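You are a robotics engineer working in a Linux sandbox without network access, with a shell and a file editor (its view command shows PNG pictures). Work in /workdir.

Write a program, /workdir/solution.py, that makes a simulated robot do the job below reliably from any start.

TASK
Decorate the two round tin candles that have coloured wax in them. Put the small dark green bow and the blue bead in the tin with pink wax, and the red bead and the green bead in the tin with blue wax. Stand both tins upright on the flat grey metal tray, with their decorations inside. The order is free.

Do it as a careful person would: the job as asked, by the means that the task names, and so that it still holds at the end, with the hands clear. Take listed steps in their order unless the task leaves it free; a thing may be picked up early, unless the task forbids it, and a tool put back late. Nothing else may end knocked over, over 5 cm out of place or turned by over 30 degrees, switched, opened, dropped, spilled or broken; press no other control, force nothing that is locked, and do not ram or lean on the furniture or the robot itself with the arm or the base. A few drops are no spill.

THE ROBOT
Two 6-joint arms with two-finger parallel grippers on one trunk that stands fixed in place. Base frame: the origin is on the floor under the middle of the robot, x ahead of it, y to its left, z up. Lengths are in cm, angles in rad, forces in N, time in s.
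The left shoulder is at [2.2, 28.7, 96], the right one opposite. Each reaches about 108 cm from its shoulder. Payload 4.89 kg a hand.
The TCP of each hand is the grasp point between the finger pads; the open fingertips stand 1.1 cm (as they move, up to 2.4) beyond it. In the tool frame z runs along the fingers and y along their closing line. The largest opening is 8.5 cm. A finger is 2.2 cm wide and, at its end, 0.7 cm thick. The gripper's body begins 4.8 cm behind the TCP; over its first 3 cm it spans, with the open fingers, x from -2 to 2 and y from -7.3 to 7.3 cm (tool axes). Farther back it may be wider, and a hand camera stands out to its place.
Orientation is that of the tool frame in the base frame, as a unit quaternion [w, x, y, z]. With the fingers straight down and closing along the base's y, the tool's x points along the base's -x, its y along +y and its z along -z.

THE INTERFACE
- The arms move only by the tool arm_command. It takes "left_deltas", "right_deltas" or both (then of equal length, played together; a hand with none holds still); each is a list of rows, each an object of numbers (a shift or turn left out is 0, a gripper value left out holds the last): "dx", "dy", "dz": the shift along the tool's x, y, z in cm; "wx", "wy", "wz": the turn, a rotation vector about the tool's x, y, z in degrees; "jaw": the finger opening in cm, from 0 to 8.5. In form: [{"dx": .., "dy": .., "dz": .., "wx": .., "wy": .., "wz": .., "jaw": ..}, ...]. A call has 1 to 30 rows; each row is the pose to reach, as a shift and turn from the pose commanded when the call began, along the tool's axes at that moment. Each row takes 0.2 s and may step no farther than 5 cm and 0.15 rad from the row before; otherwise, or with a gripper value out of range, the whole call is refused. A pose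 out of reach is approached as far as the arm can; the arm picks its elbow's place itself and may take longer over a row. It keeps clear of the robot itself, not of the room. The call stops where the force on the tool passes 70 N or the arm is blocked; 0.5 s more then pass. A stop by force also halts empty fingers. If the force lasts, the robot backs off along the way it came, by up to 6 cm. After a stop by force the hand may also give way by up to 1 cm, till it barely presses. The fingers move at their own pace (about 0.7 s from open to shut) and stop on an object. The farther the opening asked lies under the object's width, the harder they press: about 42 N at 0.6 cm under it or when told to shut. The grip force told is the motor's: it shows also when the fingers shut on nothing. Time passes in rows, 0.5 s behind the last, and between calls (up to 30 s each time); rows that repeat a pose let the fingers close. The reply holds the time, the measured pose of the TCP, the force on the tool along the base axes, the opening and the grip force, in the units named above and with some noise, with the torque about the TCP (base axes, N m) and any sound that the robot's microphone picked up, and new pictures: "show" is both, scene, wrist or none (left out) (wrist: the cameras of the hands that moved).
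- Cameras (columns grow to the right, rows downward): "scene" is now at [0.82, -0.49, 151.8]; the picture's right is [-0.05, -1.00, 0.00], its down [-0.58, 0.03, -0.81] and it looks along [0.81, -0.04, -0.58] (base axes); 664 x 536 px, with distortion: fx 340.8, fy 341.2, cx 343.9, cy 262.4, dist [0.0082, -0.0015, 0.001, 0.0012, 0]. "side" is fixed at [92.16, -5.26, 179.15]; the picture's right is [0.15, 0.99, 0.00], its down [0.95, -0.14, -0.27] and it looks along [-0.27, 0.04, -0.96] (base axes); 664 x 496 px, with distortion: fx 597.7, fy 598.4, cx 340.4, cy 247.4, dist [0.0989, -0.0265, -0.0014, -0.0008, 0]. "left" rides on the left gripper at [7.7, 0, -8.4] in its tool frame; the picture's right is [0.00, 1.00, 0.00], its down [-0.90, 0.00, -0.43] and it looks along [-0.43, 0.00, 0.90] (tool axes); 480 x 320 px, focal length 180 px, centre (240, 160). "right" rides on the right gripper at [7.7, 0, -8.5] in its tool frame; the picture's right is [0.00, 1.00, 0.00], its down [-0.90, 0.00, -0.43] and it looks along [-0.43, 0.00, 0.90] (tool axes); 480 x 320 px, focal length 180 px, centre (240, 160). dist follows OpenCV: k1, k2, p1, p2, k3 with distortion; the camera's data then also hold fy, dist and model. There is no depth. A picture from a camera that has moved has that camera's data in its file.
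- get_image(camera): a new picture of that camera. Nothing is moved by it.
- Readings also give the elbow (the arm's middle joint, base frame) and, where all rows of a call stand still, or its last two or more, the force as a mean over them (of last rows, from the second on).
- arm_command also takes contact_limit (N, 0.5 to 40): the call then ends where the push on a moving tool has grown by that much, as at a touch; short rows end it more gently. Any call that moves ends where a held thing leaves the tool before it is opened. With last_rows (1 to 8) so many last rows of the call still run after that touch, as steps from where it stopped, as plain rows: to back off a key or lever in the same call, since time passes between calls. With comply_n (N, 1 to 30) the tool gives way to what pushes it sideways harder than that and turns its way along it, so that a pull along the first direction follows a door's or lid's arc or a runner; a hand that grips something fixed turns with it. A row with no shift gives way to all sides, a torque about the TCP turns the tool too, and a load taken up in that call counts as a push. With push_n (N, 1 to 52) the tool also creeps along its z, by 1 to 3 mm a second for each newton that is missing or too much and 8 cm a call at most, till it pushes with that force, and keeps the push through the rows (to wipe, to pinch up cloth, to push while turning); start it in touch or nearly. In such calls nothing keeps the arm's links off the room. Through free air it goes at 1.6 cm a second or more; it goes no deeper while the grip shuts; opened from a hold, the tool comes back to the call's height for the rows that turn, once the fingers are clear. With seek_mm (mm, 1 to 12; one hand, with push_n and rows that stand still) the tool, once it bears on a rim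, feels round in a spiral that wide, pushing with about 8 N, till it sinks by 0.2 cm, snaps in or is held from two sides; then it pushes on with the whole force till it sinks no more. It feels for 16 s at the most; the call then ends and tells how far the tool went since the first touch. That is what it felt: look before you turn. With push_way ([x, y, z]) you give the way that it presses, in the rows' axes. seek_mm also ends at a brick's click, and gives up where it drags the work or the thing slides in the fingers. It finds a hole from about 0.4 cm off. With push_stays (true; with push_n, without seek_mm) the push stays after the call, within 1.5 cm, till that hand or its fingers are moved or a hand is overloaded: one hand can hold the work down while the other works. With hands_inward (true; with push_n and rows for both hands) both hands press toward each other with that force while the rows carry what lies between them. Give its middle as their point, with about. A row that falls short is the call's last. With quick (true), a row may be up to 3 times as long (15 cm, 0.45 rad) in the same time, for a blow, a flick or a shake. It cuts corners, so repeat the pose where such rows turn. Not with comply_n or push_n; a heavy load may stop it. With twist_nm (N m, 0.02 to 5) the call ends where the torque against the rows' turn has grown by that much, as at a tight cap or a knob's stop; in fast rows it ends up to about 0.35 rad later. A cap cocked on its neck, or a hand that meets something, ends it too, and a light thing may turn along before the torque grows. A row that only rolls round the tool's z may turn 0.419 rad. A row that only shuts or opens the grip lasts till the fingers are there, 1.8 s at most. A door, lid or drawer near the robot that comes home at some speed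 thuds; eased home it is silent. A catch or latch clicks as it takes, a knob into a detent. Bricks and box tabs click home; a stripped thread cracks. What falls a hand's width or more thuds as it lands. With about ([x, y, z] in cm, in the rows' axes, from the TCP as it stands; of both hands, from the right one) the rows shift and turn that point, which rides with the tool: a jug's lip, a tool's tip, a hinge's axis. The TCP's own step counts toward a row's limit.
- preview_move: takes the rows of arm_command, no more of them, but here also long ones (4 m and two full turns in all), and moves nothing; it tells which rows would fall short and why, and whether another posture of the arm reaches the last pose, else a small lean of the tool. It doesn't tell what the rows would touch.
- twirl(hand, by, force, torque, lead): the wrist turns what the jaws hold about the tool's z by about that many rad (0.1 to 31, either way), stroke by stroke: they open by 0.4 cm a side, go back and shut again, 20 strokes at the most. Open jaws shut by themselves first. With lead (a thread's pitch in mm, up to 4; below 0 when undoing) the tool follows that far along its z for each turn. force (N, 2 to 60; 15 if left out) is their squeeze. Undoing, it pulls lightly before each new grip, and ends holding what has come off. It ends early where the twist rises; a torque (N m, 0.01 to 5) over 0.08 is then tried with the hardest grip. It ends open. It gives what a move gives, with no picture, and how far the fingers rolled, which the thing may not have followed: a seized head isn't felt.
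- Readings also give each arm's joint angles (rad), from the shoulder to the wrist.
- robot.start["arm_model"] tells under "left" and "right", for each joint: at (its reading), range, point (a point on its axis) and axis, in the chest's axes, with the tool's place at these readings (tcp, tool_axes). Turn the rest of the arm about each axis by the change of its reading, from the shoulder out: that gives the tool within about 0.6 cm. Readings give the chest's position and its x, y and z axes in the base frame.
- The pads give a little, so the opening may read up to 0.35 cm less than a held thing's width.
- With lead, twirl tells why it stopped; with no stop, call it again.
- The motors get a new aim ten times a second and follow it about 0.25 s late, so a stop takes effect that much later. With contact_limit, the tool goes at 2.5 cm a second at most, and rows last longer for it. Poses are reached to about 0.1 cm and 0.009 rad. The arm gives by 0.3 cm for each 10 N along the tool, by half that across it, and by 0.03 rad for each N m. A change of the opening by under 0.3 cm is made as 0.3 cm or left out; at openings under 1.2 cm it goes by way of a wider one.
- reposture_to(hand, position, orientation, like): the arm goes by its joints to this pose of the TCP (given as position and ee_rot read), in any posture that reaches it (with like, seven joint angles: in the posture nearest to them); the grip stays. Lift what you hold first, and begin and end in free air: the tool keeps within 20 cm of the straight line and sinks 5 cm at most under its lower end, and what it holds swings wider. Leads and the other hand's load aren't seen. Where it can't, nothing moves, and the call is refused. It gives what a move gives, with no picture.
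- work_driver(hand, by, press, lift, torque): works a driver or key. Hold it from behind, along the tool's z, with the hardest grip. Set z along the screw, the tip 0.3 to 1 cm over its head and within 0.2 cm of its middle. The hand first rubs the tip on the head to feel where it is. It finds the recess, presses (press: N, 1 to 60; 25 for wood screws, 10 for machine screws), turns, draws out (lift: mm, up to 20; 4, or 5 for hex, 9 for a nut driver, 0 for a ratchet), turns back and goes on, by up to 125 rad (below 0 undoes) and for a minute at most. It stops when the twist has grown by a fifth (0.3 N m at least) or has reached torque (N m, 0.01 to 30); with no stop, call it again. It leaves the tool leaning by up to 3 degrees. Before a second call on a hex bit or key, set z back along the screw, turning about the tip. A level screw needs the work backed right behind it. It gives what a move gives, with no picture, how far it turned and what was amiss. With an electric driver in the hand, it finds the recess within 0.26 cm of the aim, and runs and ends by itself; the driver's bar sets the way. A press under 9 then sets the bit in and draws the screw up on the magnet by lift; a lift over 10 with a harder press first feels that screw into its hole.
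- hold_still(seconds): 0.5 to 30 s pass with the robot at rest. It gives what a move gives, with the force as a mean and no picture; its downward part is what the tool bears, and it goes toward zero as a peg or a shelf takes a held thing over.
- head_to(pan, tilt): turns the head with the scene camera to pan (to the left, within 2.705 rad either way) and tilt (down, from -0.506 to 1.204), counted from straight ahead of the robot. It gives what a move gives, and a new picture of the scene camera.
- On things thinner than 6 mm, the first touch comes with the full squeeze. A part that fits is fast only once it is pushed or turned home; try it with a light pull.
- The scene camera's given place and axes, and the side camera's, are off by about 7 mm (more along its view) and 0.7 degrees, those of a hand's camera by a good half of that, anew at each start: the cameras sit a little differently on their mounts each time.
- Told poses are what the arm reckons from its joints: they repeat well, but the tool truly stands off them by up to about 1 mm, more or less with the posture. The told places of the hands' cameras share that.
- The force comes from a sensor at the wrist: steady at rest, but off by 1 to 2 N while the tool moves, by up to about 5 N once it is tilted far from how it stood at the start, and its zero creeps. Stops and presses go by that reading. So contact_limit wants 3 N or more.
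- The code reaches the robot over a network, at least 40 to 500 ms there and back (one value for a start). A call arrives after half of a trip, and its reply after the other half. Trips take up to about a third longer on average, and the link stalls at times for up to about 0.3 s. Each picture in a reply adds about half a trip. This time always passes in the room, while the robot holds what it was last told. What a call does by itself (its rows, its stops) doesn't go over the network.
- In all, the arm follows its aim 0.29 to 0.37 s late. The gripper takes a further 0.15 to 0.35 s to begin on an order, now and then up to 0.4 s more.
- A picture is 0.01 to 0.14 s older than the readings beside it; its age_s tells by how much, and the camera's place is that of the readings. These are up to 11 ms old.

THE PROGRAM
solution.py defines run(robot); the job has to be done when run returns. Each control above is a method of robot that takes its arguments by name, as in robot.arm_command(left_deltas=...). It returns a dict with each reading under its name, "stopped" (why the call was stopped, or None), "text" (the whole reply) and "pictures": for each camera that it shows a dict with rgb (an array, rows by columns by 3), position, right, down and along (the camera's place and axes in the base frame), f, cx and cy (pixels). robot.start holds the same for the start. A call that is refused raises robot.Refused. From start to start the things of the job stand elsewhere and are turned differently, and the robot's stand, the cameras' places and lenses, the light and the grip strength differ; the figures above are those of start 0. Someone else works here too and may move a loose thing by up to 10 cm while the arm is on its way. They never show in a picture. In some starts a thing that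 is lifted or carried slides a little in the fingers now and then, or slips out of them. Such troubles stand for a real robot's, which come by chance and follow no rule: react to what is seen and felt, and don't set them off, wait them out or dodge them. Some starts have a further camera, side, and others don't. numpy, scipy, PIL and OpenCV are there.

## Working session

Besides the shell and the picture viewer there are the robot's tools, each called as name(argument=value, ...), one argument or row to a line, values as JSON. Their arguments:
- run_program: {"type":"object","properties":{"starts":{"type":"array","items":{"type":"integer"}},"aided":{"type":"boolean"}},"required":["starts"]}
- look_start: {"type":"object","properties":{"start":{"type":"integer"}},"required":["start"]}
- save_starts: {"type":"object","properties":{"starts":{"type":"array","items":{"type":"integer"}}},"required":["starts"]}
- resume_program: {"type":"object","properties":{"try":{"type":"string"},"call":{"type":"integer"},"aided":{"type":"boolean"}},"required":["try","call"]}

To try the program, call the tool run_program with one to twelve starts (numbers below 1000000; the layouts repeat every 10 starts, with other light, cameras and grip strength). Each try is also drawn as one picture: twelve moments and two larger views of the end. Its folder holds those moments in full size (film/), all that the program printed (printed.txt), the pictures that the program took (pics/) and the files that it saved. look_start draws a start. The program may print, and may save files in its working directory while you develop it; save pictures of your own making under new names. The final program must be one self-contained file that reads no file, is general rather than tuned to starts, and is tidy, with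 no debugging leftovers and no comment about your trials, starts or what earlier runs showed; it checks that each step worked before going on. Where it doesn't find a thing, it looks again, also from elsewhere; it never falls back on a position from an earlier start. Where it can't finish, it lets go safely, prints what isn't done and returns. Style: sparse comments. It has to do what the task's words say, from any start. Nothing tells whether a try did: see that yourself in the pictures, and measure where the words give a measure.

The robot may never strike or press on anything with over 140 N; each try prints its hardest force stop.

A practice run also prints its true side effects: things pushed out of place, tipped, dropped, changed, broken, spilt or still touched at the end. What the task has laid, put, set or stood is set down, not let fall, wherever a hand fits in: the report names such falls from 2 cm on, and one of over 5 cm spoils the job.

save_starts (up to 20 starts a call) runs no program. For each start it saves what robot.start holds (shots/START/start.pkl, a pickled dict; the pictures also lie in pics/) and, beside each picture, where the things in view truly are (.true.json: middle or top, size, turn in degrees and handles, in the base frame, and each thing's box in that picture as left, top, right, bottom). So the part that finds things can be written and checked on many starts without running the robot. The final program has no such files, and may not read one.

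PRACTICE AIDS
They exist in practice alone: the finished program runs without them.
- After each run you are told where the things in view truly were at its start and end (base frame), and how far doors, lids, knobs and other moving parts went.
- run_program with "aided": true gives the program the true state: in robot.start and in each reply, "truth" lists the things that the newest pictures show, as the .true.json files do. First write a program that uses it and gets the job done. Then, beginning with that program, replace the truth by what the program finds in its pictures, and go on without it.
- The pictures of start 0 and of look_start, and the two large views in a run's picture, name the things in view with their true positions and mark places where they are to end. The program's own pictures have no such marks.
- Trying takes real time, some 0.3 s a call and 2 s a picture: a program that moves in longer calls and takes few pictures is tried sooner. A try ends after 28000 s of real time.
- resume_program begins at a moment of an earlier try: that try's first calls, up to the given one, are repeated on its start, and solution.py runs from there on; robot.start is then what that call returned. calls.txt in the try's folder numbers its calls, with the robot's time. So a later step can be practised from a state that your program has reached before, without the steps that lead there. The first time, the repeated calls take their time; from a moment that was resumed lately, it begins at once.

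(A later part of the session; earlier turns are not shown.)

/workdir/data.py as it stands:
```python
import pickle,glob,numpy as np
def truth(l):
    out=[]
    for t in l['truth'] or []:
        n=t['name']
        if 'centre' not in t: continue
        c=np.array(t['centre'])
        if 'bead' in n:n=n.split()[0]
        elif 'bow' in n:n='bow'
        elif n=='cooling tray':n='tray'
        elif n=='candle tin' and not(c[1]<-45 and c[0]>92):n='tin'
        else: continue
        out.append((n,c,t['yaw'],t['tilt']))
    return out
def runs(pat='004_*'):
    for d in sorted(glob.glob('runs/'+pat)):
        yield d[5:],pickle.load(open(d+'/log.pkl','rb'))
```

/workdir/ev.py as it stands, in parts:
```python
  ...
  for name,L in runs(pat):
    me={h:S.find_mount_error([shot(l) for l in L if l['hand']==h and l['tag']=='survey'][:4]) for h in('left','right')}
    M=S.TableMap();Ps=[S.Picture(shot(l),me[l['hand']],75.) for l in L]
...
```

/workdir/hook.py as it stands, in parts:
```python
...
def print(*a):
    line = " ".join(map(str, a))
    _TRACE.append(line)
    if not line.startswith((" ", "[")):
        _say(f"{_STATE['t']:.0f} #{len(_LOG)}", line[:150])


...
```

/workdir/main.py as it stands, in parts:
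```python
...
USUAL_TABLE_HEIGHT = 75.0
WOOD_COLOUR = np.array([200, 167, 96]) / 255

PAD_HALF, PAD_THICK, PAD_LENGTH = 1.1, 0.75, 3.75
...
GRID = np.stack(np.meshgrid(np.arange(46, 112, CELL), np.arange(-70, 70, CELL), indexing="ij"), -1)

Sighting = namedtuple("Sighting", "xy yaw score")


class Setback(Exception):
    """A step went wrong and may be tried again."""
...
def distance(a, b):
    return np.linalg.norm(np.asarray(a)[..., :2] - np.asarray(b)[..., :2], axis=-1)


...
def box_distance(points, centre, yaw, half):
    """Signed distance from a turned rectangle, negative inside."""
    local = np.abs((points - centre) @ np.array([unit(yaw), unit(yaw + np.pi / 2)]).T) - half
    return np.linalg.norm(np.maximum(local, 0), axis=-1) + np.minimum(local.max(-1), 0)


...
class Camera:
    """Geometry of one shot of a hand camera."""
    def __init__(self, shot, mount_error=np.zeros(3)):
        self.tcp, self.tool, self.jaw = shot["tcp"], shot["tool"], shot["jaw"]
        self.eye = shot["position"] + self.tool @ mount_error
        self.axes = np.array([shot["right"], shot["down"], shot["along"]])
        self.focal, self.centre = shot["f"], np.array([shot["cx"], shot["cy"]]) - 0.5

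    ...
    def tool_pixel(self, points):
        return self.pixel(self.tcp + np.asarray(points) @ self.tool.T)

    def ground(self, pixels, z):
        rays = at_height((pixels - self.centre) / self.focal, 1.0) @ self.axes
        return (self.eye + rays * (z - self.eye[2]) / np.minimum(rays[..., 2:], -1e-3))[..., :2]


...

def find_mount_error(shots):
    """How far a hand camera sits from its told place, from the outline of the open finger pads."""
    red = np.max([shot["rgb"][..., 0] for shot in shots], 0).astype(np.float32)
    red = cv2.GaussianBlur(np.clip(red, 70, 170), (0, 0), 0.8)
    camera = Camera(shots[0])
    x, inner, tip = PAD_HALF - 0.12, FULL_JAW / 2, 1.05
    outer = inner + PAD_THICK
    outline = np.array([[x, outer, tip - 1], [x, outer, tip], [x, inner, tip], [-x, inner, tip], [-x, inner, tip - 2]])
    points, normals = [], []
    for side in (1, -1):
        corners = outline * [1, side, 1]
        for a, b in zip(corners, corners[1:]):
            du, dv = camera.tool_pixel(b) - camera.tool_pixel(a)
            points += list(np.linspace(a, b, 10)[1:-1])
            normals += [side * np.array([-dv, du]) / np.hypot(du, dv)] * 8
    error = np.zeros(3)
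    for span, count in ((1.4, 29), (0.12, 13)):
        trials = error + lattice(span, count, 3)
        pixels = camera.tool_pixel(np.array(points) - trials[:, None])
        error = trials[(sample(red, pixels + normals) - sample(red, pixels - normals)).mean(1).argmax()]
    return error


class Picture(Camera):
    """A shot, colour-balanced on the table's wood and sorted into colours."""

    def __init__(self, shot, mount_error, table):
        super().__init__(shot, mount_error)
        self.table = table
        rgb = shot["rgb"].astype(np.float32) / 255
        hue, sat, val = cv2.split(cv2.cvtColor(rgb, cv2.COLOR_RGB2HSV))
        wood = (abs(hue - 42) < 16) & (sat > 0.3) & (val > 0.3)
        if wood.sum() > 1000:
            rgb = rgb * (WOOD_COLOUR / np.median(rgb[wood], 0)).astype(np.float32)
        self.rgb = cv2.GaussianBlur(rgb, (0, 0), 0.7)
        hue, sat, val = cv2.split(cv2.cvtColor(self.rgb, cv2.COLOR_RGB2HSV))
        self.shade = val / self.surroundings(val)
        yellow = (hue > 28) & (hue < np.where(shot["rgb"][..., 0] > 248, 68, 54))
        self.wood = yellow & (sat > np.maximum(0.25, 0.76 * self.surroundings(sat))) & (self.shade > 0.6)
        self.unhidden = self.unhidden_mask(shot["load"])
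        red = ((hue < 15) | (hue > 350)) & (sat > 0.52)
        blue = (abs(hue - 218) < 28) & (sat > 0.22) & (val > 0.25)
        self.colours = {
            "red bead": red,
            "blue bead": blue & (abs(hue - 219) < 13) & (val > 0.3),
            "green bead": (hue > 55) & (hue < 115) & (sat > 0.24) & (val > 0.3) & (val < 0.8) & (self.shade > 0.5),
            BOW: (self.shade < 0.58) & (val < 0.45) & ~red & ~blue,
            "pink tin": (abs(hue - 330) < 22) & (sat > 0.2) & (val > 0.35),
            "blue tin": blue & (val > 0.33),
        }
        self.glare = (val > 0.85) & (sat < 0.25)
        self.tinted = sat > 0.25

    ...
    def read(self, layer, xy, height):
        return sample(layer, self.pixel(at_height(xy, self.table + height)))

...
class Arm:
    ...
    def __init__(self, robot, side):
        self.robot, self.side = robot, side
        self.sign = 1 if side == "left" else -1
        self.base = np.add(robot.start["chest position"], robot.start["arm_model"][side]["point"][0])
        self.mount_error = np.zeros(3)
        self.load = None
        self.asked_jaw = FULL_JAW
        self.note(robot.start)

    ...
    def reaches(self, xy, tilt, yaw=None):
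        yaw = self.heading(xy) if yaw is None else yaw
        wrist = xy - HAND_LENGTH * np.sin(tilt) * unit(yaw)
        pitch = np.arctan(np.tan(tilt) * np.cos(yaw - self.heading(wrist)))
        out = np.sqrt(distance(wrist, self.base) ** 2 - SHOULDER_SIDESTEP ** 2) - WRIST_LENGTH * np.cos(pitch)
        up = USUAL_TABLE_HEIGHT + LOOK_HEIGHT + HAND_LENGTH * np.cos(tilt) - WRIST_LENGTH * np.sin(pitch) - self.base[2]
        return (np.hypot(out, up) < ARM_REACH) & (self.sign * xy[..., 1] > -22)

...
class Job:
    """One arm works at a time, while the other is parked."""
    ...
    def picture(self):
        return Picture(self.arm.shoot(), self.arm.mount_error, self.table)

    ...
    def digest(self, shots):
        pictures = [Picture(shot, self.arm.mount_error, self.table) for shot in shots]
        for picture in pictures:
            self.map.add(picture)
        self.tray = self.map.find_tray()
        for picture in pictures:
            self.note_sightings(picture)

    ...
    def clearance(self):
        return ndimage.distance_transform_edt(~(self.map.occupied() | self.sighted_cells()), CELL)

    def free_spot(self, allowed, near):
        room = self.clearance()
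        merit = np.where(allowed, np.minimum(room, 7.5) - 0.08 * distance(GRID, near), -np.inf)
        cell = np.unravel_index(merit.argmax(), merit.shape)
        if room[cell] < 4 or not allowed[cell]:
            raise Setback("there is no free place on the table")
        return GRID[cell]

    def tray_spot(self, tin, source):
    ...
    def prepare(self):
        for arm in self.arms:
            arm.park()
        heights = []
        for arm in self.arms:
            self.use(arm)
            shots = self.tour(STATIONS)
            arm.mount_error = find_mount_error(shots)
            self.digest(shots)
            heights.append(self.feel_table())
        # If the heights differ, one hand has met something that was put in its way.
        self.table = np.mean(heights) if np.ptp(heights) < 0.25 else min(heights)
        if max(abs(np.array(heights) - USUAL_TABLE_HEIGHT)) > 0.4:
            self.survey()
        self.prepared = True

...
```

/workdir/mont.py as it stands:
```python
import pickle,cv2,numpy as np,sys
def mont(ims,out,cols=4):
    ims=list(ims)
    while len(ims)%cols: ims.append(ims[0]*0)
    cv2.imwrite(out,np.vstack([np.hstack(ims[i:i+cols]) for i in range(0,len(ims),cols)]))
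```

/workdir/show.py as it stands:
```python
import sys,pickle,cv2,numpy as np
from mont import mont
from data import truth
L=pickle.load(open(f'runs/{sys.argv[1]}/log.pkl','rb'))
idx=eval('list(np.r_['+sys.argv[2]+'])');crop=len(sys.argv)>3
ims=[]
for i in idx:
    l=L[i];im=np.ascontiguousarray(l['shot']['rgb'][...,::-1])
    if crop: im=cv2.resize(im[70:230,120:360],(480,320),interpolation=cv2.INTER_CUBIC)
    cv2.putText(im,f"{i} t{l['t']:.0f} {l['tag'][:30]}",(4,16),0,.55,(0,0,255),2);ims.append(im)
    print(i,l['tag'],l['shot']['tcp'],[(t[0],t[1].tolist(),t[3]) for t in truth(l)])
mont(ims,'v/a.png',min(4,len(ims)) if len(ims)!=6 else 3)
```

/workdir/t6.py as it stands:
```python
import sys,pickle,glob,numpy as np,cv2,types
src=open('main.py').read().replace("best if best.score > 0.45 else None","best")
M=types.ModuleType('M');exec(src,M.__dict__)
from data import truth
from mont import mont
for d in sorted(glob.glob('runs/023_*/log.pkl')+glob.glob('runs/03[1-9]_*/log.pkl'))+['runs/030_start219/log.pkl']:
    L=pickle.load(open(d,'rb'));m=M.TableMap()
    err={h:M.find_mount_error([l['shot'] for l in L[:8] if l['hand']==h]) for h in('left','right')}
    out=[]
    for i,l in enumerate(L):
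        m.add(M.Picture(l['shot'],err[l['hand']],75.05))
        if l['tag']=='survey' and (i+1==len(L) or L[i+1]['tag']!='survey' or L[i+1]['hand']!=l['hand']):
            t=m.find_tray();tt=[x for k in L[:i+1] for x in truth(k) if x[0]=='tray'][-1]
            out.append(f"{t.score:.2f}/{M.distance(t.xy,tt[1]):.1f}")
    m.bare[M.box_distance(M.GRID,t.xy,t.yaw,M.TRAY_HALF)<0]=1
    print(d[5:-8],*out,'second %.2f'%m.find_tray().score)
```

```bash
cd /workdir; sed -n 6,48p runs/033_start220/trace.txt | cut -c1-150 | grep -v "decorate\|put_in"; python3 show.py 033_start220 9,10,14,15,22,23,24 c | cut -c1-140; cat > t8.py <<'E'
import sys,pickle,glob,numpy as np,cv2
import main as M
from mont import mont
st=pickle.load(open(sorted(glob.glob('shots/*/start.pkl'))[0],'rb'))
class R: start=st; Refused=ValueError
L=pickle.load(open('runs/033_start218/log.pkl','rb'));J=M.Job(R)
for a,sl in zip(J.arms,(L[:4],L[4:8])):
    J.arm=a;sh=[l['shot'] for l in sl];a.mount_error=M.find_mount_error(sh);J.digest(sh)
room=J.clearance();ok=a.reaches(M.GRID,0)&(M.GRID[...,0]>68)
print('max room',room[ok].max(),M.GRID[ok][room[ok].argmax()],(room[ok]>4).sum())
im=np.dstack([np.clip(room*25,0,255),(room>4)*150+(room>0)*60,ok*200]).astype(np.uint8)
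a=cv2.imread('v/a.png');a[320:,1440:]=cv2.resize(im[:,40:-124],(480,320));cv2.imwrite('v/a.png',a)
E
python3 t8.py
```

```text
      68.9 [74.03, -6.5, 77.34] jaw None 3.16 F [-0.3, 0.1, 0.8] stopped in row 16 (right hand): the force on the tool changed by as mu 
[78 #8] left pick bow
      92.7 [66.25, -9.58, 82.67] jaw 3.4000000000000004 3.35 F [-0.6, 0.3, 0.1]  
      103.6 [66.11, -9.64, 77.32] jaw None 3.35 F [-0.1, 0.1, 0.5] stopped in row 12 (left hand): the force on the tool changed by as muc 
      108.0 [66.2, -9.65, 77.45] jaw 0.0 0.0 F [-0.1, -0.2, -0.4]  
      110.1 [66.2, -9.65, 77.45] jaw 3.4000000000000004 3.41 F [-0.5, -0.4, -0.7]  
Trying again: the fingers missed the bow
[112 #10] left pick bow
Trying again: the bow is not where it was expected
[121 #12] left pick bow
      127.7 [66.76, -4.63, 82.7] jaw 3.4000000000000004 3.41 F [-0.1, -0.4, -0.3]  
      137.1 [66.68, -4.53, 77.32] jaw None 3.41 F [-0.1, 0.1, 0.5] stopped in row 11 (left hand): the force on the tool changed by as muc 
      141.4 [66.69, -4.53, 77.54] jaw 0.0 1.23 F [-0.2, 0.0, -0.3]  
[143 #14] left lower_into pink tin
inject bow [83. -1.]
      148.4 [82.61, -1.17, 81.13] jaw 0.0 0.0 F [-0.7, -0.6, -0.3]  
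Trying again: the bow slipped out of the fingers
[150 #14] left survey 
[157 #14] right tour 
[178 #18] left tour 
[191 #22] left pick bow
      203.0 [80.19, -0.07, 82.76] jaw 3.4000000000000004 3.45 F [-0.2, 0.0, 0.3]  
      214.1 [80.26, -0.02, 77.36] jaw None 3.45 F [-0.3, -0.3, 0.5] stopped in row 11 (left hand): the force on the tool changed by as muc 
      218.4 [80.29, 0.02, 77.62] jaw 0.0 1.23 F [-0.2, 0.0, -0.5]  
[220 #24] left lower_into pink tin
      225.1 [89.91, 0.77, 81.19] jaw None 0.0 F [-0.2, -0.4, 0.3] stopped in row 5 (left hand): the held thing left the tool; the comman 
Trying again: the bow slipped out of the fingers
[226 #24] left check_tin pink tin
[231 #25] left pick blue bead
      239.9 [73.91, -14.63, 82.6] jaw 3.0300000000000002 3.04 F [-0.2, -0.1, -0.5]  
      248.7 [73.76, -14.91, 77.38] jaw None 3.04 F [-0.2, -0.1, 0.5] stopped in row 10 (left hand): the force on the tool changed by as muc 
      253.3 [73.74, -14.93, 77.57] jaw 0.0 1.36 F [-0.6, -0.1, -0.3]  
9 pick bow [66.11 -9.58 81.01] [('bow', [66.3, -9.6, 75.2], 0), ('tin', [90.2, 1.7, 76.3], 0), ('blue', [73.8, -14.9, 75.7], 0), ('tray', [7
10 pick bow [66.17 -9.64 82.68] [('bow', [66.8, -4.5, 75.2], 0), ('tin', [90.2, 1.7, 76.3], 0), ('blue', [73.8, -14.9, 75.7], 0), ('tray', [
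14 survey [ 66.05 -32.99  93.64] [('bow', [80.3, -0.1, 75.2], 0), ('tin', [90.2, 1.7, 76.3], 0), ('blue', [73.8, -14.9, 75.7], 0), ('tray', 
15 survey [ 82.95 -30.03  93.77] [('bow', [80.3, -0.1, 75.2], 0), ('tin', [90.2, 1.7, 76.3], 0), ('blue', [73.8, -14.9, 75.7], 0), ('tray', 
22 pick bow [ 8.019e+01 -7.000e-02  8.275e+01] [('bow', [80.3, -0.1, 75.2], 0), ('tin', [90.2, 1.7, 76.3], 0), ('blue', [73.8, -14.9, 75.7],
23 pick bow [ 8.022e+01 -1.000e-02  8.110e+01] [('bow', [80.3, -0.1, 75.2], 0), ('tin', [90.2, 1.7, 76.3], 0), ('blue', [73.8, -14.9, 75.7],
24 check_tin pink tin [90.09  1.82 82.68] [('bow', [90.3, 0.8, 76.1], 142), ('tin', [90.2, 1.7, 76.3], 0), ('blue', [73.8, -14.9, 75.7], 0),
max room 0.5590169943749475 [68.75 21.75] 0
```

View /workdir/v/a.png

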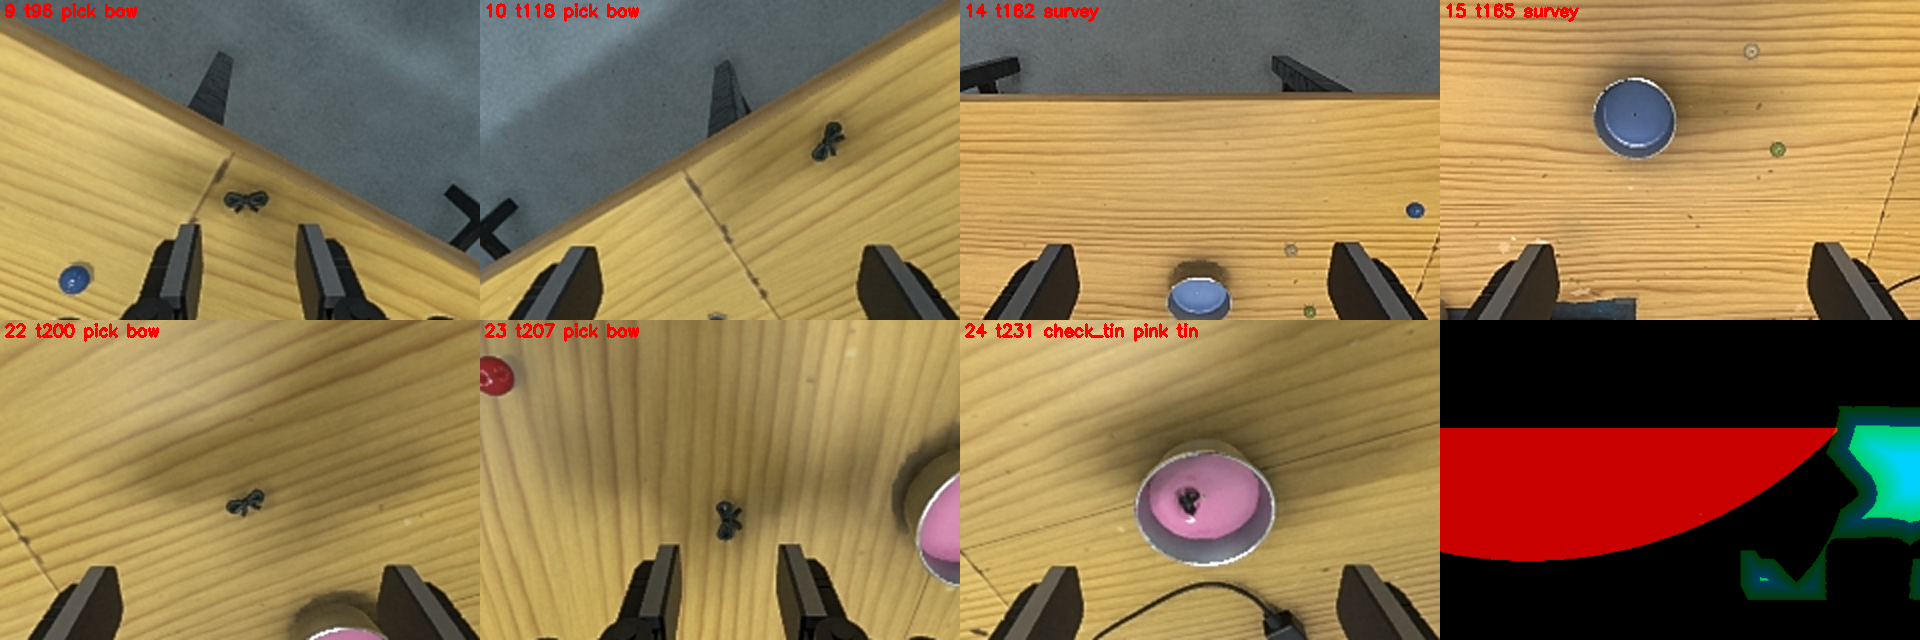

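```bash
cd /workdir; python3 show.py 033_start218 0:8 >/dev/null; cat > t9.py <<'E'
import pickle,glob,numpy as np,cv2
rows=[]
for f in sorted(glob.glob('runs/*/log.pkl')):
    try:L=pickle.load(open(f,'rb'))
    except: continue
    if len(L)<8 or 'shot' not in L[0]: continue
    for i in (1,5):
        im=L[i]['shot']['rgb'];c=np.median(im[20:150,20:460].reshape(-1,3),0)
        im2=L[i+1]['shot']['rgb'];c=np.median(np.r_[im[20:150].reshape(-1,3),im2[20:150].reshape(-1,3)],0)
        rows.append((*cv2.cvtColor(np.float32(c/255)[None,None],cv2.COLOR_RGB2HSV)[0,0],f[5:-8],L[i]['hand']))
for f in sorted(glob.glob('shots/*/start.pkl')):
    s=pickle.load(open(f,'rb'))
    for h in('left','right'):
        im=s['pictures'][h]['rgb'].astype(np.float32)/255;hsv=cv2.cvtColor(im,cv2.COLOR_RGB2HSV).reshape(-1,3)
        m=(hsv[:,0]>5)&(hsv[:,0]<80)&(hsv[:,1]>.25)&(hsv[:,2]>.3)
        if m.sum()>3000: rows.append((*np.median(hsv[m],0),f,h))
rows.sort()
for r in rows[:5]+rows[-5:]:print('%.0f %.2f %.2f'%r[:3],*r[3:])
A=np.array([r[:3] for r in rows]);print(len(A),np.percentile(A,[0,2,10,50,90,98,100],axis=0).round(2))
E
python3 t9.py
```

```text
35 0.44 0.67 032_start222 left
36 0.48 0.56 030_start212 left
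36 0.44 0.64 033_start225 left
37 0.52 0.87 shots/1/start.pkl left
37 0.51 0.62 031_start213 left
44 0.49 0.64 023_start202 right
44 0.37 0.56 033_start223 left
45 0.46 0.64 012_start109 right
74 0.33 0.65 032_start218 right
76 0.30 0.64 033_start218 right
120 [[34.86  0.3   0.53]
 [36.18  0.39  0.56]
 [37.71  0.44  0.59]
 [40.22  0.5   0.69]
 [43.11  0.54  0.8 ]
 [44.55  0.56  0.89]
 [75.92  0.57  0.95]]
```

View /workdir/v/a.png

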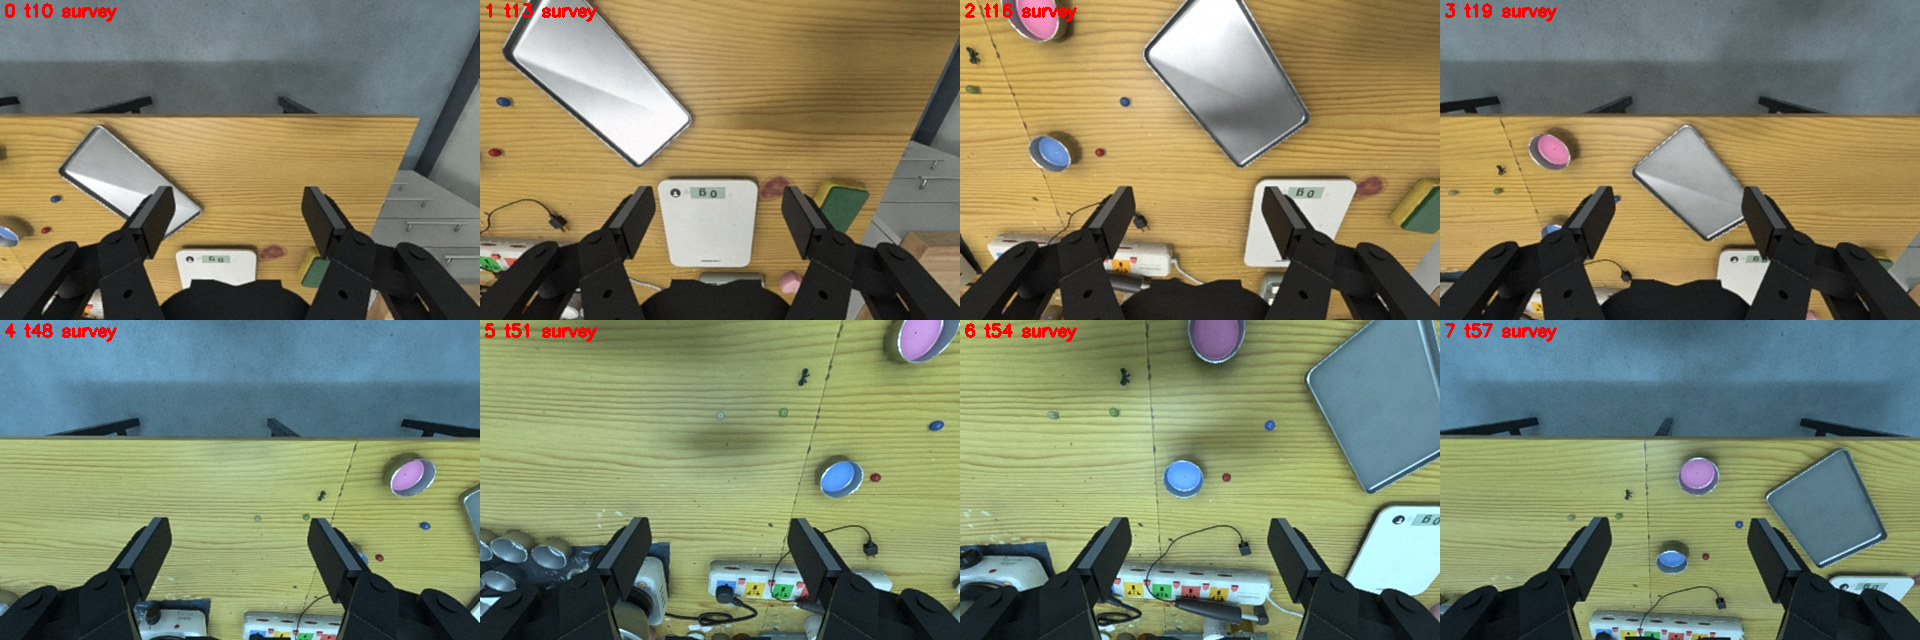

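save_starts(
  starts=[300,301,302,303,304,305,306,307,308,309,310,311,312,313,314,315,316,317,318,319],
)

```text
shots/300: start.pkl, pics/000_scene.true.json, pics/000_right.true.json, pics/000_left.true.json, pics/000_side.true.json
shots/301: start.pkl, pics/000_scene.true.json, pics/000_right.true.json, pics/000_left.true.json, pics/000_side.true.json
shots/302: start.pkl, pics/000_scene.true.json, pics/000_right.true.json, pics/000_left.true.json, pics/000_side.true.json
shots/303: start.pkl, pics/000_scene.true.json, pics/000_right.true.json, pics/000_left.true.json, pics/000_side.true.json
shots/304: start.pkl, pics/000_scene.true.json, pics/000_right.true.json, pics/000_left.true.json, pics/000_side.true.json
shots/305: start.pkl, pics/000_scene.true.json, pics/000_right.true.json, pics/000_left.true.json, pics/000_side.true.json
shots/306: start.pkl, pics/000_scene.true.json, pics/000_right.true.json, pics/000_left.true.json, pics/000_side.true.json
shots/307: start.pkl, pics/000_scene.true.json, pics/000_right.true.json, pics/000_left.true.json, pics/000_side.true.json
shots/308: start.pkl, pics/000_scene.true.json, pics/000_right.true.json, pics/000_left.true.json, pics/000_side.true.json
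shots/309: start.pkl, pics/000_scene.true.json, pics/000_right.true.json, pics/000_left.true.json, pics/000_side.true.json
shots/310: start.pkl, pics/000_scene.true.json, pics/000_right.true.json, pics/000_left.true.json, pics/000_side.true.json
shots/311: start.pkl, pics/000_scene.true.json, pics/000_right.true.json, pics/000_left.true.json, pics/000_side.true.json
shots/312: start.pkl, pics/000_scene.true.json, pics/000_right.true.json, pics/000_left.true.json, pics/000_side.true.json
shots/313: start.pkl, pics/000_scene.true.json, pics/000_right.true.json, pics/000_left.true.json, pics/000_side.true.json
shots/314: start.pkl, pics/000_scene.true.json, pics/000_right.true.json, pics/000_left.true.json, pics/000_side.true.json
shots/315: start.pkl, pics/000_scene.true.json, pics/000_right.true.json, pics/000_left.true.json, pics/000_side.true.json
shots/316: start.pkl, pics/000_scene.true.json, pics/000_right.true.json, pics/000_left.true.json, pics/000_side.true.json
shots/317: start.pkl, pics/000_scene.true.json, pics/000_right.true.json, pics/000_left.true.json, pics/000_side.true.json
shots/318: start.pkl, pics/000_scene.true.json, pics/000_right.true.json, pics/000_left.true.json, pics/000_side.true.json
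shots/319: start.pkl, pics/000_scene.true.json, pics/000_right.true.json, pics/000_left.true.json, pics/000_side.true.json
```

save_starts(
  starts=[320,321,322,323,324,325,326,327,328,329,330,331,332,333,334,335,336,337,338,339],
)

```text
shots/320: start.pkl, pics/000_scene.true.json, pics/000_right.true.json, pics/000_left.true.json, pics/000_side.true.json
shots/321: start.pkl, pics/000_scene.true.json, pics/000_right.true.json, pics/000_left.true.json, pics/000_side.true.json
shots/322: start.pkl, pics/000_scene.true.json, pics/000_right.true.json, pics/000_left.true.json, pics/000_side.true.json
shots/323: start.pkl, pics/000_scene.true.json, pics/000_right.true.json, pics/000_left.true.json, pics/000_side.true.json
shots/324: start.pkl, pics/000_scene.true.json, pics/000_right.true.json, pics/000_left.true.json, pics/000_side.true.json
shots/325: start.pkl, pics/000_scene.true.json, pics/000_right.true.json, pics/000_left.true.json, pics/000_side.true.json
shots/326: start.pkl, pics/000_scene.true.json, pics/000_right.true.json, pics/000_left.true.json, pics/000_side.true.json
shots/327: start.pkl, pics/000_scene.true.json, pics/000_right.true.json, pics/000_left.true.json, pics/000_side.true.json
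shots/328: start.pkl, pics/000_scene.true.json, pics/000_right.true.json, pics/000_left.true.json, pics/000_side.true.json
shots/329: start.pkl, pics/000_scene.true.json, pics/000_right.true.json, pics/000_left.true.json, pics/000_side.true.json
shots/330: start.pkl, pics/000_scene.true.json, pics/000_right.true.json, pics/000_left.true.json, pics/000_side.true.json
shots/331: start.pkl, pics/000_scene.true.json, pics/000_right.true.json, pics/000_left.true.json, pics/000_side.true.json
shots/332: start.pkl, pics/000_scene.true.json, pics/000_right.true.json, pics/000_left.true.json, pics/000_side.true.json
shots/333: start.pkl, pics/000_scene.true.json, pics/000_right.true.json, pics/000_left.true.json, pics/000_side.true.json
shots/334: start.pkl, pics/000_scene.true.json, pics/000_right.true.json, pics/000_left.true.json, pics/000_side.true.json
shots/335: start.pkl, pics/000_scene.true.json, pics/000_right.true.json, pics/000_left.true.json, pics/000_side.true.json
shots/336: start.pkl, pics/000_scene.true.json, pics/000_right.true.json, pics/000_left.true.json, pics/000_side.true.json
shots/337: start.pkl, pics/000_scene.true.json, pics/000_right.true.json, pics/000_left.true.json, pics/000_side.true.json
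shots/338: start.pkl, pics/000_scene.true.json, pics/000_right.true.json, pics/000_left.true.json, pics/000_side.true.json
shots/339: start.pkl, pics/000_scene.true.json, pics/000_right.true.json, pics/000_left.true.json, pics/000_side.true.json
```

```bash
cd /workdir; cat > t10.py <<'E'
import pickle,glob,numpy as np,cv2,sys
from mont import mont
ims=[];rows=[]
for n in range(int(sys.argv[1]),int(sys.argv[2])):
    s=pickle.load(open(f'shots/{n}/start.pkl','rb'))
    for h in('left','right'):
        im=cv2.resize(s['pictures'][h]['rgb'][...,::-1],(192,128),interpolation=cv2.INTER_AREA)
        cv2.putText(im,f'{n}{h[0]}',(2,12),0,.45,(0,0,255),1);ims.append(im)
mont(ims,'v/a.png',10)
E
python3 t10.py 300 340
```

```text
(no output)
```

View /workdir/v/a.png

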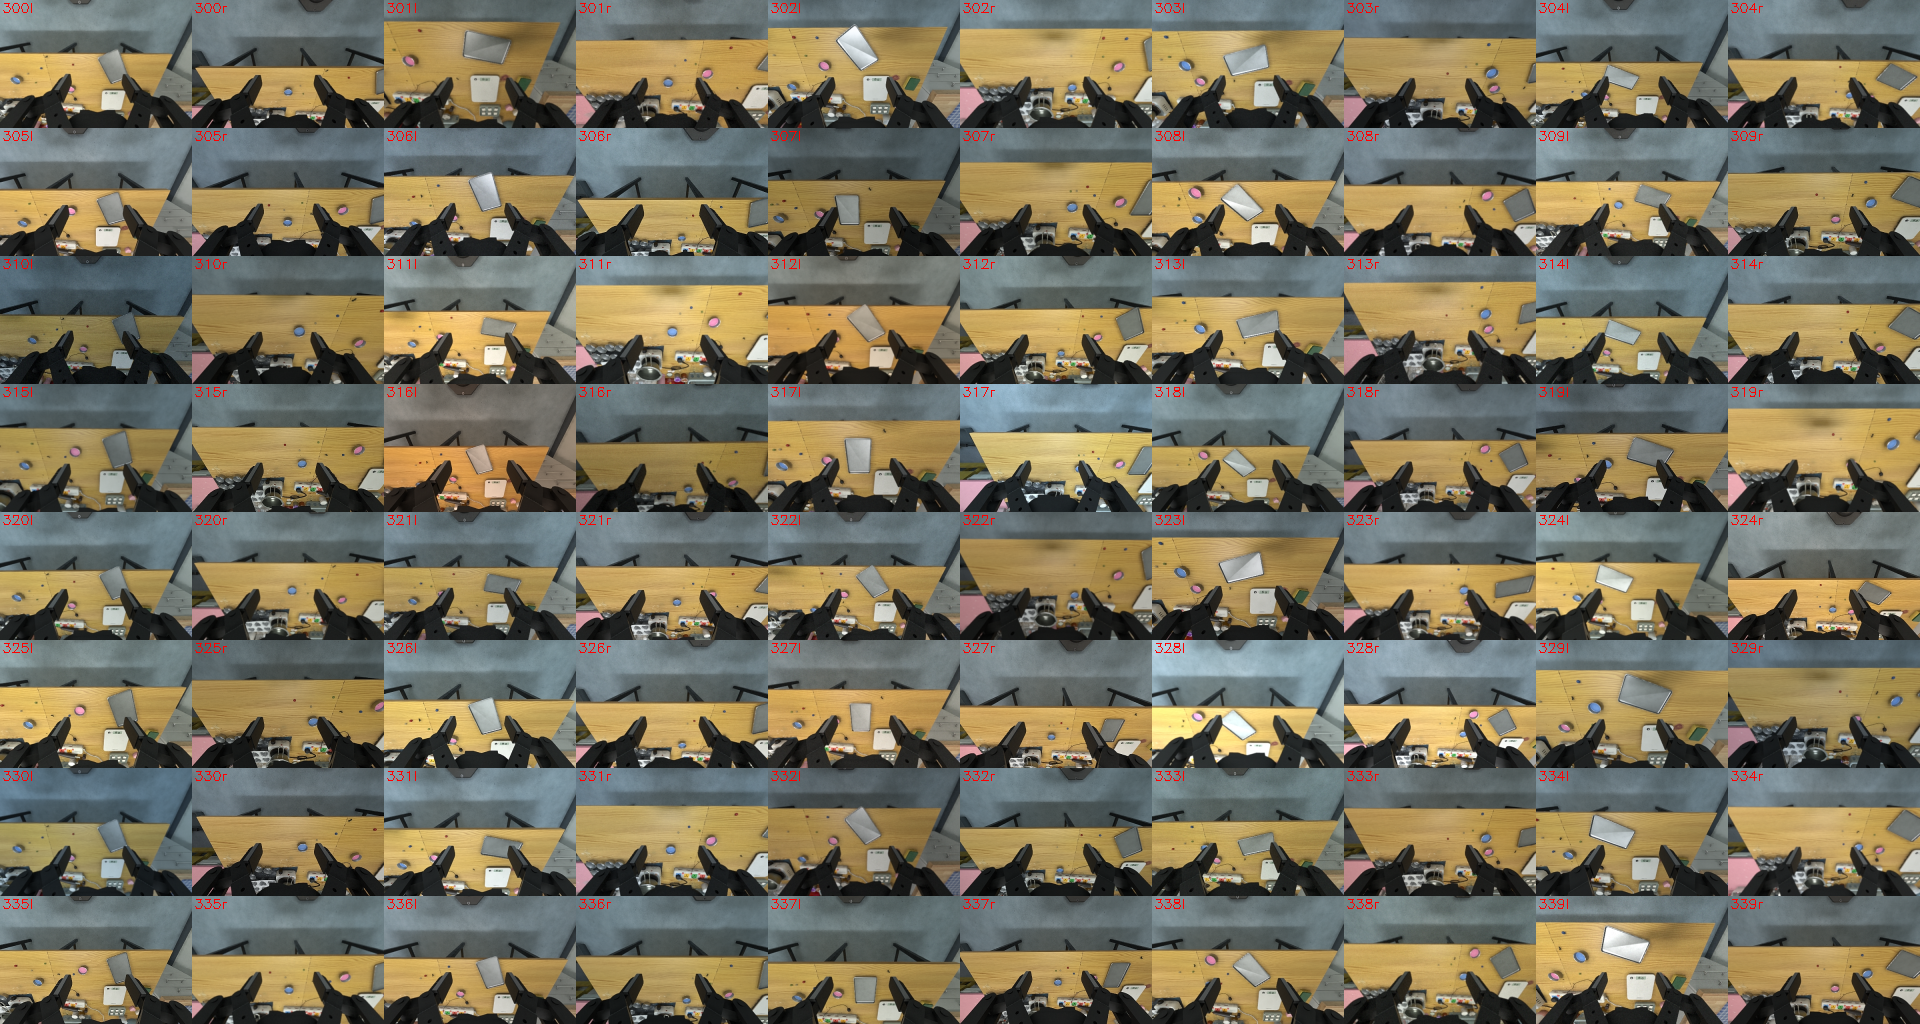

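```bash
cd /workdir; python3 - <<'E'
s=open('main.py').read()
def rep(a,b,n=1):
    global s
    assert s.count(a)==n,(a,s.count(a))
    s=s.replace(a,b)
rep('''Sighting = namedtuple("Sighting", "xy yaw score")
''','''Sighting = namedtuple("Sighting", "xy yaw score")
Calibration = namedtuple("Calibration", "gain mount_error")
''')
rep('''def find_mount_error(shots):
    """How far a hand camera sits from its told place, from the outline of the open finger pads."""
    red = np.max([shot["rgb"][..., 0] for shot in shots], 0).astype(np.float32)
    red = cv2.GaussianBlur(np.clip(red, 70, 170), (0, 0), 0.8)
''','''def find_gain(shots):
    """Factors for a camera's red, green and blue that give the table ahead of the fingers its usual colour."""
    colours = []
    for shot in shots:
        camera = Camera(shot)
        ahead = shot["rgb"][:int(camera.tool_pixel([PAD_HALF, 0, 2.0])[1])]
        xy = camera.ground(np.indices(ahead.shape[:2])[::-1].transpose(1, 2, 0), USUAL_TABLE_HEIGHT)
        colours.append(ahead[box_distance(xy, WORK_CENTRE, 0, WORK_HALF) < 0])
    return (WOOD_COLOUR / np.median(np.vstack(colours), 0)).astype(np.float32)


def find_mount_error(shots, gain):
    """How far a hand camera sits from its told place, from the outline of the open finger pads."""
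    red = np.max([shot["rgb"][..., 0] for shot in shots], 0) * gain[0]
    red = cv2.GaussianBlur(np.clip(red, 0.35, 0.7), (0, 0), 0.8)
''')
rep('''class Picture(Camera):''','''def calibrate(shots):
    gain = find_gain(shots)
    return Calibration(gain, find_mount_error(shots, gain))


class Picture(Camera):''')
rep('''    def __init__(self, shot, mount_error, table):
        super().__init__(shot, mount_error)
        self.table = table
        rgb = shot["rgb"].astype(np.float32) / 255
''','''    def __init__(self, shot, calibration, table):
        super().__init__(shot, calibration.mount_error)
        self.table = table
        rgb = shot["rgb"] * calibration.gain
''')
rep('''WOOD_COLOUR = np''','''WORK_CENTRE, WORK_HALF = np.array([78.0, 0.0]), np.array([13.0, 52.0])
WOOD_COLOUR = np''')
rep('''        self.mount_error = np.zeros(3)
''','''        self.calibration = None
''')
rep('self.arm.mount_error','self.arm.calibration',2)
rep('arm.mount_error = find_mount_error(shots)','arm.calibration = calibrate(shots)')
rep('''    def free_spot(self, allowed, near):
        room = self.clearance()
        merit = np.where(allowed, np.minimum(room, 7.5) - 0.08 * distance(GRID, near), -np.inf)
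        cell = np.unravel_index(merit.argmax(), merit.shape)
        if room[cell] < 4 or not allowed[cell]:
            raise Setback("there is no free place on the table")
        return GRID[cell]
''','''    def free_spot(self, allowed, near):
        room = self.clearance()
        free = allowed & (room > 4)
        if not free.any():
            raise Setback("there is no free place on the table")
        merit = np.minimum(room[free], 7.5) - 0.08 * distance(GRID[free], near)
        return GRID[free][merit.argmax()]
''')
open('main.py','w').write(s)
E
sed -i 's/S.find_mount_error(/S.calibrate(/' ev.py; sed -i 's/M.find_mount_error(/M.calibrate(/; s/a.mount_error=/a.calibration=/' evt.py t5.py t6.py t7.py t8.py tdet.py
cat > t11.py <<'E'
import pickle,glob,numpy as np,cv2,sys
import main as M, main_v4 as O
np.set_printoptions(precision=2,suppress=True,linewidth=150)
D=[]
for f in sorted(glob.glob('runs/*/log.pkl')):
    try:L=pickle.load(open(f,'rb'))
    except: continue
    if len(L)<8 or 'shot' not in L[0] or L[0]['tag']!='survey' or L[4]['hand']!='right': continue
    for sl in (L[:4],L[4:8]):
        sh=[l['shot'] for l in sl];c=M.calibrate(sh);o=O.find_mount_error(sh)
        D.append(abs(c.mount_error-o).max())
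        if D[-1]>.1 or '218' in f: print(f,sl[0]['hand'],c.gain*255,c.mount_error,o)
print(len(D),np.percentile(D,[50,90,100]))
E
python3 t11.py; python3 t8.py
```

```text
runs/032_start218/log.pkl left [1.1  1.09 1.05] [-0.06  0.02 -0.12] [-0.06  0.02 -0.12]
runs/032_start218/log.pkl right [1.29 0.99 0.86] [-0.12 -0.1   0.8 ] [-0.12 -0.1   0.8 ]
runs/033_start218/log.pkl left [1.1  1.09 1.05] [-0.02  0.04 -0.16] [-0.02  0.04 -0.16]
runs/033_start218/log.pkl right [1.32 1.01 0.85] [-0.14 -0.06  0.82] [-0.14 -0.06  0.82]
80 [0.   0.02 0.1 ]
max room 16.25 [ 79.75 -56.25] 18852Traceback (most recent call last):
  File "/workdir/t8.py", line 12, in <module>
    a=cv2.imread('v/a.png');a[320:,1440:]=cv2.resize(im[:,40:-124],(480,320));cv2.imwrite('v/a.png',a)
                            ~^^^^^^^^^^^^
ValueError: could not broadcast input array from shape (320,480,3) into shape (704,480,3)
```

save_starts(
  starts=[340,341,342,343,344,345,346,347,348,349,350,351,352,353,354,355,356,357,358,359],
)

```text
shots/340: start.pkl, pics/000_scene.true.json, pics/000_right.true.json, pics/000_left.true.json, pics/000_side.true.json
shots/341: start.pkl, pics/000_scene.true.json, pics/000_right.true.json, pics/000_left.true.json, pics/000_side.true.json
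shots/342: start.pkl, pics/000_scene.true.json, pics/000_right.true.json, pics/000_left.true.json, pics/000_side.true.json
shots/343: start.pkl, pics/000_scene.true.json, pics/000_right.true.json, pics/000_left.true.json, pics/000_side.true.json
shots/344: start.pkl, pics/000_scene.true.json, pics/000_right.true.json, pics/000_left.true.json, pics/000_side.true.json
shots/345: start.pkl, pics/000_scene.true.json, pics/000_right.true.json, pics/000_left.true.json, pics/000_side.true.json
shots/346: start.pkl, pics/000_scene.true.json, pics/000_right.true.json, pics/000_left.true.json, pics/000_side.true.json
shots/347: start.pkl, pics/000_scene.true.json, pics/000_right.true.json, pics/000_left.true.json, pics/000_side.true.json
shots/348: start.pkl, pics/000_scene.true.json, pics/000_right.true.json, pics/000_left.true.json, pics/000_side.true.json
shots/349: start.pkl, pics/000_scene.true.json, pics/000_right.true.json, pics/000_left.true.json, pics/000_side.true.json
shots/350: start.pkl, pics/000_scene.true.json, pics/000_right.true.json, pics/000_left.true.json, pics/000_side.true.json
shots/351: start.pkl, pics/000_scene.true.json, pics/000_right.true.json, pics/000_left.true.json, pics/000_side.true.json
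shots/352: start.pkl, pics/000_scene.true.json, pics/000_right.true.json, pics/000_left.true.json, pics/000_side.true.json
shots/353: start.pkl, pics/000_scene.true.json, pics/000_right.true.json, pics/000_left.true.json, pics/000_side.true.json
shots/354: start.pkl, pics/000_scene.true.json, pics/000_right.true.json, pics/000_left.true.json, pics/000_side.true.json
shots/355: start.pkl, pics/000_scene.true.json, pics/000_right.true.json, pics/000_left.true.json, pics/000_side.true.json
shots/356: start.pkl, pics/000_scene.true.json, pics/000_right.true.json, pics/000_left.true.json, pics/000_side.true.json
shots/357: start.pkl, pics/000_scene.true.json, pics/000_right.true.json, pics/000_left.true.json, pics/000_side.true.json
shots/358: start.pkl, pics/000_scene.true.json, pics/000_right.true.json, pics/000_left.true.json, pics/000_side.true.json
shots/359: start.pkl, pics/000_scene.true.json, pics/000_right.true.json, pics/000_left.true.json, pics/000_side.true.json
```

save_starts(
  starts=[360,361,362,363,364,365,366,367,368,369,370,371,372,373,374,375,376,377,378,379],
)

```text
shots/360: start.pkl, pics/000_scene.true.json, pics/000_right.true.json, pics/000_left.true.json, pics/000_side.true.json
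shots/361: start.pkl, pics/000_scene.true.json, pics/000_right.true.json, pics/000_left.true.json, pics/000_side.true.json
shots/362: start.pkl, pics/000_scene.true.json, pics/000_right.true.json, pics/000_left.true.json, pics/000_side.true.json
shots/363: start.pkl, pics/000_scene.true.json, pics/000_right.true.json, pics/000_left.true.json, pics/000_side.true.json
shots/364: start.pkl, pics/000_scene.true.json, pics/000_right.true.json, pics/000_left.true.json, pics/000_side.true.json
shots/365: start.pkl, pics/000_scene.true.json, pics/000_right.true.json, pics/000_left.true.json, pics/000_side.true.json
shots/366: start.pkl, pics/000_scene.true.json, pics/000_right.true.json, pics/000_left.true.json, pics/000_side.true.json
shots/367: start.pkl, pics/000_scene.true.json, pics/000_right.true.json, pics/000_left.true.json, pics/000_side.true.json
shots/368: start.pkl, pics/000_scene.true.json, pics/000_right.true.json, pics/000_left.true.json, pics/000_side.true.json
shots/369: start.pkl, pics/000_scene.true.json, pics/000_right.true.json, pics/000_left.true.json, pics/000_side.true.json
shots/370: start.pkl, pics/000_scene.true.json, pics/000_right.true.json, pics/000_left.true.json, pics/000_side.true.json
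shots/371: start.pkl, pics/000_scene.true.json, pics/000_right.true.json, pics/000_left.true.json, pics/000_side.true.json
shots/372: start.pkl, pics/000_scene.true.json, pics/000_right.true.json, pics/000_left.true.json, pics/000_side.true.json
shots/373: start.pkl, pics/000_scene.true.json, pics/000_right.true.json, pics/000_left.true.json, pics/000_side.true.json
shots/374: start.pkl, pics/000_scene.true.json, pics/000_right.true.json, pics/000_left.true.json, pics/000_side.true.json
shots/375: start.pkl, pics/000_scene.true.json, pics/000_right.true.json, pics/000_left.true.json, pics/000_side.true.json
shots/376: start.pkl, pics/000_scene.true.json, pics/000_right.true.json, pics/000_left.true.json, pics/000_side.true.json
shots/377: start.pkl, pics/000_scene.true.json, pics/000_right.true.json, pics/000_left.true.json, pics/000_side.true.json
shots/378: start.pkl, pics/000_scene.true.json, pics/000_right.true.json, pics/000_left.true.json, pics/000_side.true.json
shots/379: start.pkl, pics/000_scene.true.json, pics/000_right.true.json, pics/000_left.true.json, pics/000_side.true.json
```

```bash
cd /workdir; cat > t12.py <<'E'
import pickle,glob,numpy as np,cv2,sys,json
import main as M
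from scipy.spatial.transform import Rotation
from mont import mont
from data import truth
from multiprocessing import Pool
def one(a):
    n,h=a
    s=pickle.load(open(f'shots/{n}/start.pkl','rb'));w,x,y,z=s[h+'_ee_rot']
    sh=dict(s['pictures'][h],tcp=np.array(s[h+'_position']),tool=Rotation.from_quat([x,y,z,w]).as_matrix(),jaw=8.5,load=None)
    try:c=M.calibrate([sh])
    except Exception as e: return None
    wood=M.WOOD_COLOUR/c.gain
    if not np.isfinite(wood).all(): return None
    g=(sh['rgb']*c.gain).mean(-1).astype(np.float32)
    noise=np.median(abs(cv2.Laplacian(g,-1))[285:315,200:280])*255
    G=cv2.GaussianBlur(g,(0,0),.5);gr=np.hypot(cv2.Sobel(G,-1,1,0),cv2.Sobel(G,-1,0,1))
    G2=cv2.GaussianBlur(g,(0,0),3);gr2=np.hypot(cv2.Sobel(G2,-1,1,0),cv2.Sobel(G2,-1,0,1))
    sharp=np.percentile(gr[180:],99)/np.percentile(gr2[180:],99)
    P=M.Picture(sh,c,75.05)
    return dict(n=n,h=h,warm=np.log(wood[0]/wood[2]),green=np.log(wood[1]**2/wood[0]/wood[2]),val=wood[1],noise=noise,sharp=sharp,im=(np.clip(P.rgb,0,1)*255).astype(np.uint8)[...,::-1],raw=sh['rgb'][...,::-1].copy())
R=[r for r in Pool(4).map(one,[(n,h) for n in range(300,380) for h in('left','right')]) if r]
ims=[]
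for k,signs in (('warm',(1,-1)),('val',(1,-1)),('green',(1,-1)),('noise',(1,)),('sharp',(-1,))):
    for sg in signs:
        top=sorted(R,key=lambda r:-sg*r[k])[:5];print(k,sg,'median %.2f'%np.median([r[k] for r in R]),[f"{r['n']}{r['h'][0]} {r[k]:.2f}" for r in top])
        im=top[0]['raw'];cv2.putText(im,f"{top[0]['n']} {k}{sg}",(4,16),0,.55,(0,0,255),2);ims.append(im)
mont(ims,'v/a.png',4)
E
python3 t12.py 2>&1 | grep -v Warn
```

```text
  return _methods._mean(a, axis=axis, dtype=dtype,
  ret = um.true_divide(
warm 1 median 0.71 ['316l 0.99', '312l 0.94', '363r 0.89', '327l 0.84', '324r 0.84']
warm -1 median 0.71 ['350l 0.50', '340r 0.53', '330l 0.54', '373r 0.54', '310l 0.56']
val 1 median 161.00 ['328l 226.00', '317r 199.00', '328r 195.00', '326l 194.00', '340r 190.00']
val -1 median 161.00 ['310l 118.00', '350l 123.00', '307l 125.00', '373l 125.00', '375r 128.00']
green 1 median 0.37 ['324l 0.46', '343l 0.45', '316r 0.45', '340r 0.44', '363r 0.44']
green -1 median 0.37 ['348r 0.24', '319l 0.25', '334r 0.25', '308r 0.26', '368r 0.26']
noise 1 median 4.19 ['327r 30.08', '342r 24.35', '321r 23.72', '359r 23.53', '370r 21.69']
sharp -1 median 3.20 ['367l 2.46', '308r 2.48', '322r 2.49', '375l 2.49', '344r 2.50']
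```

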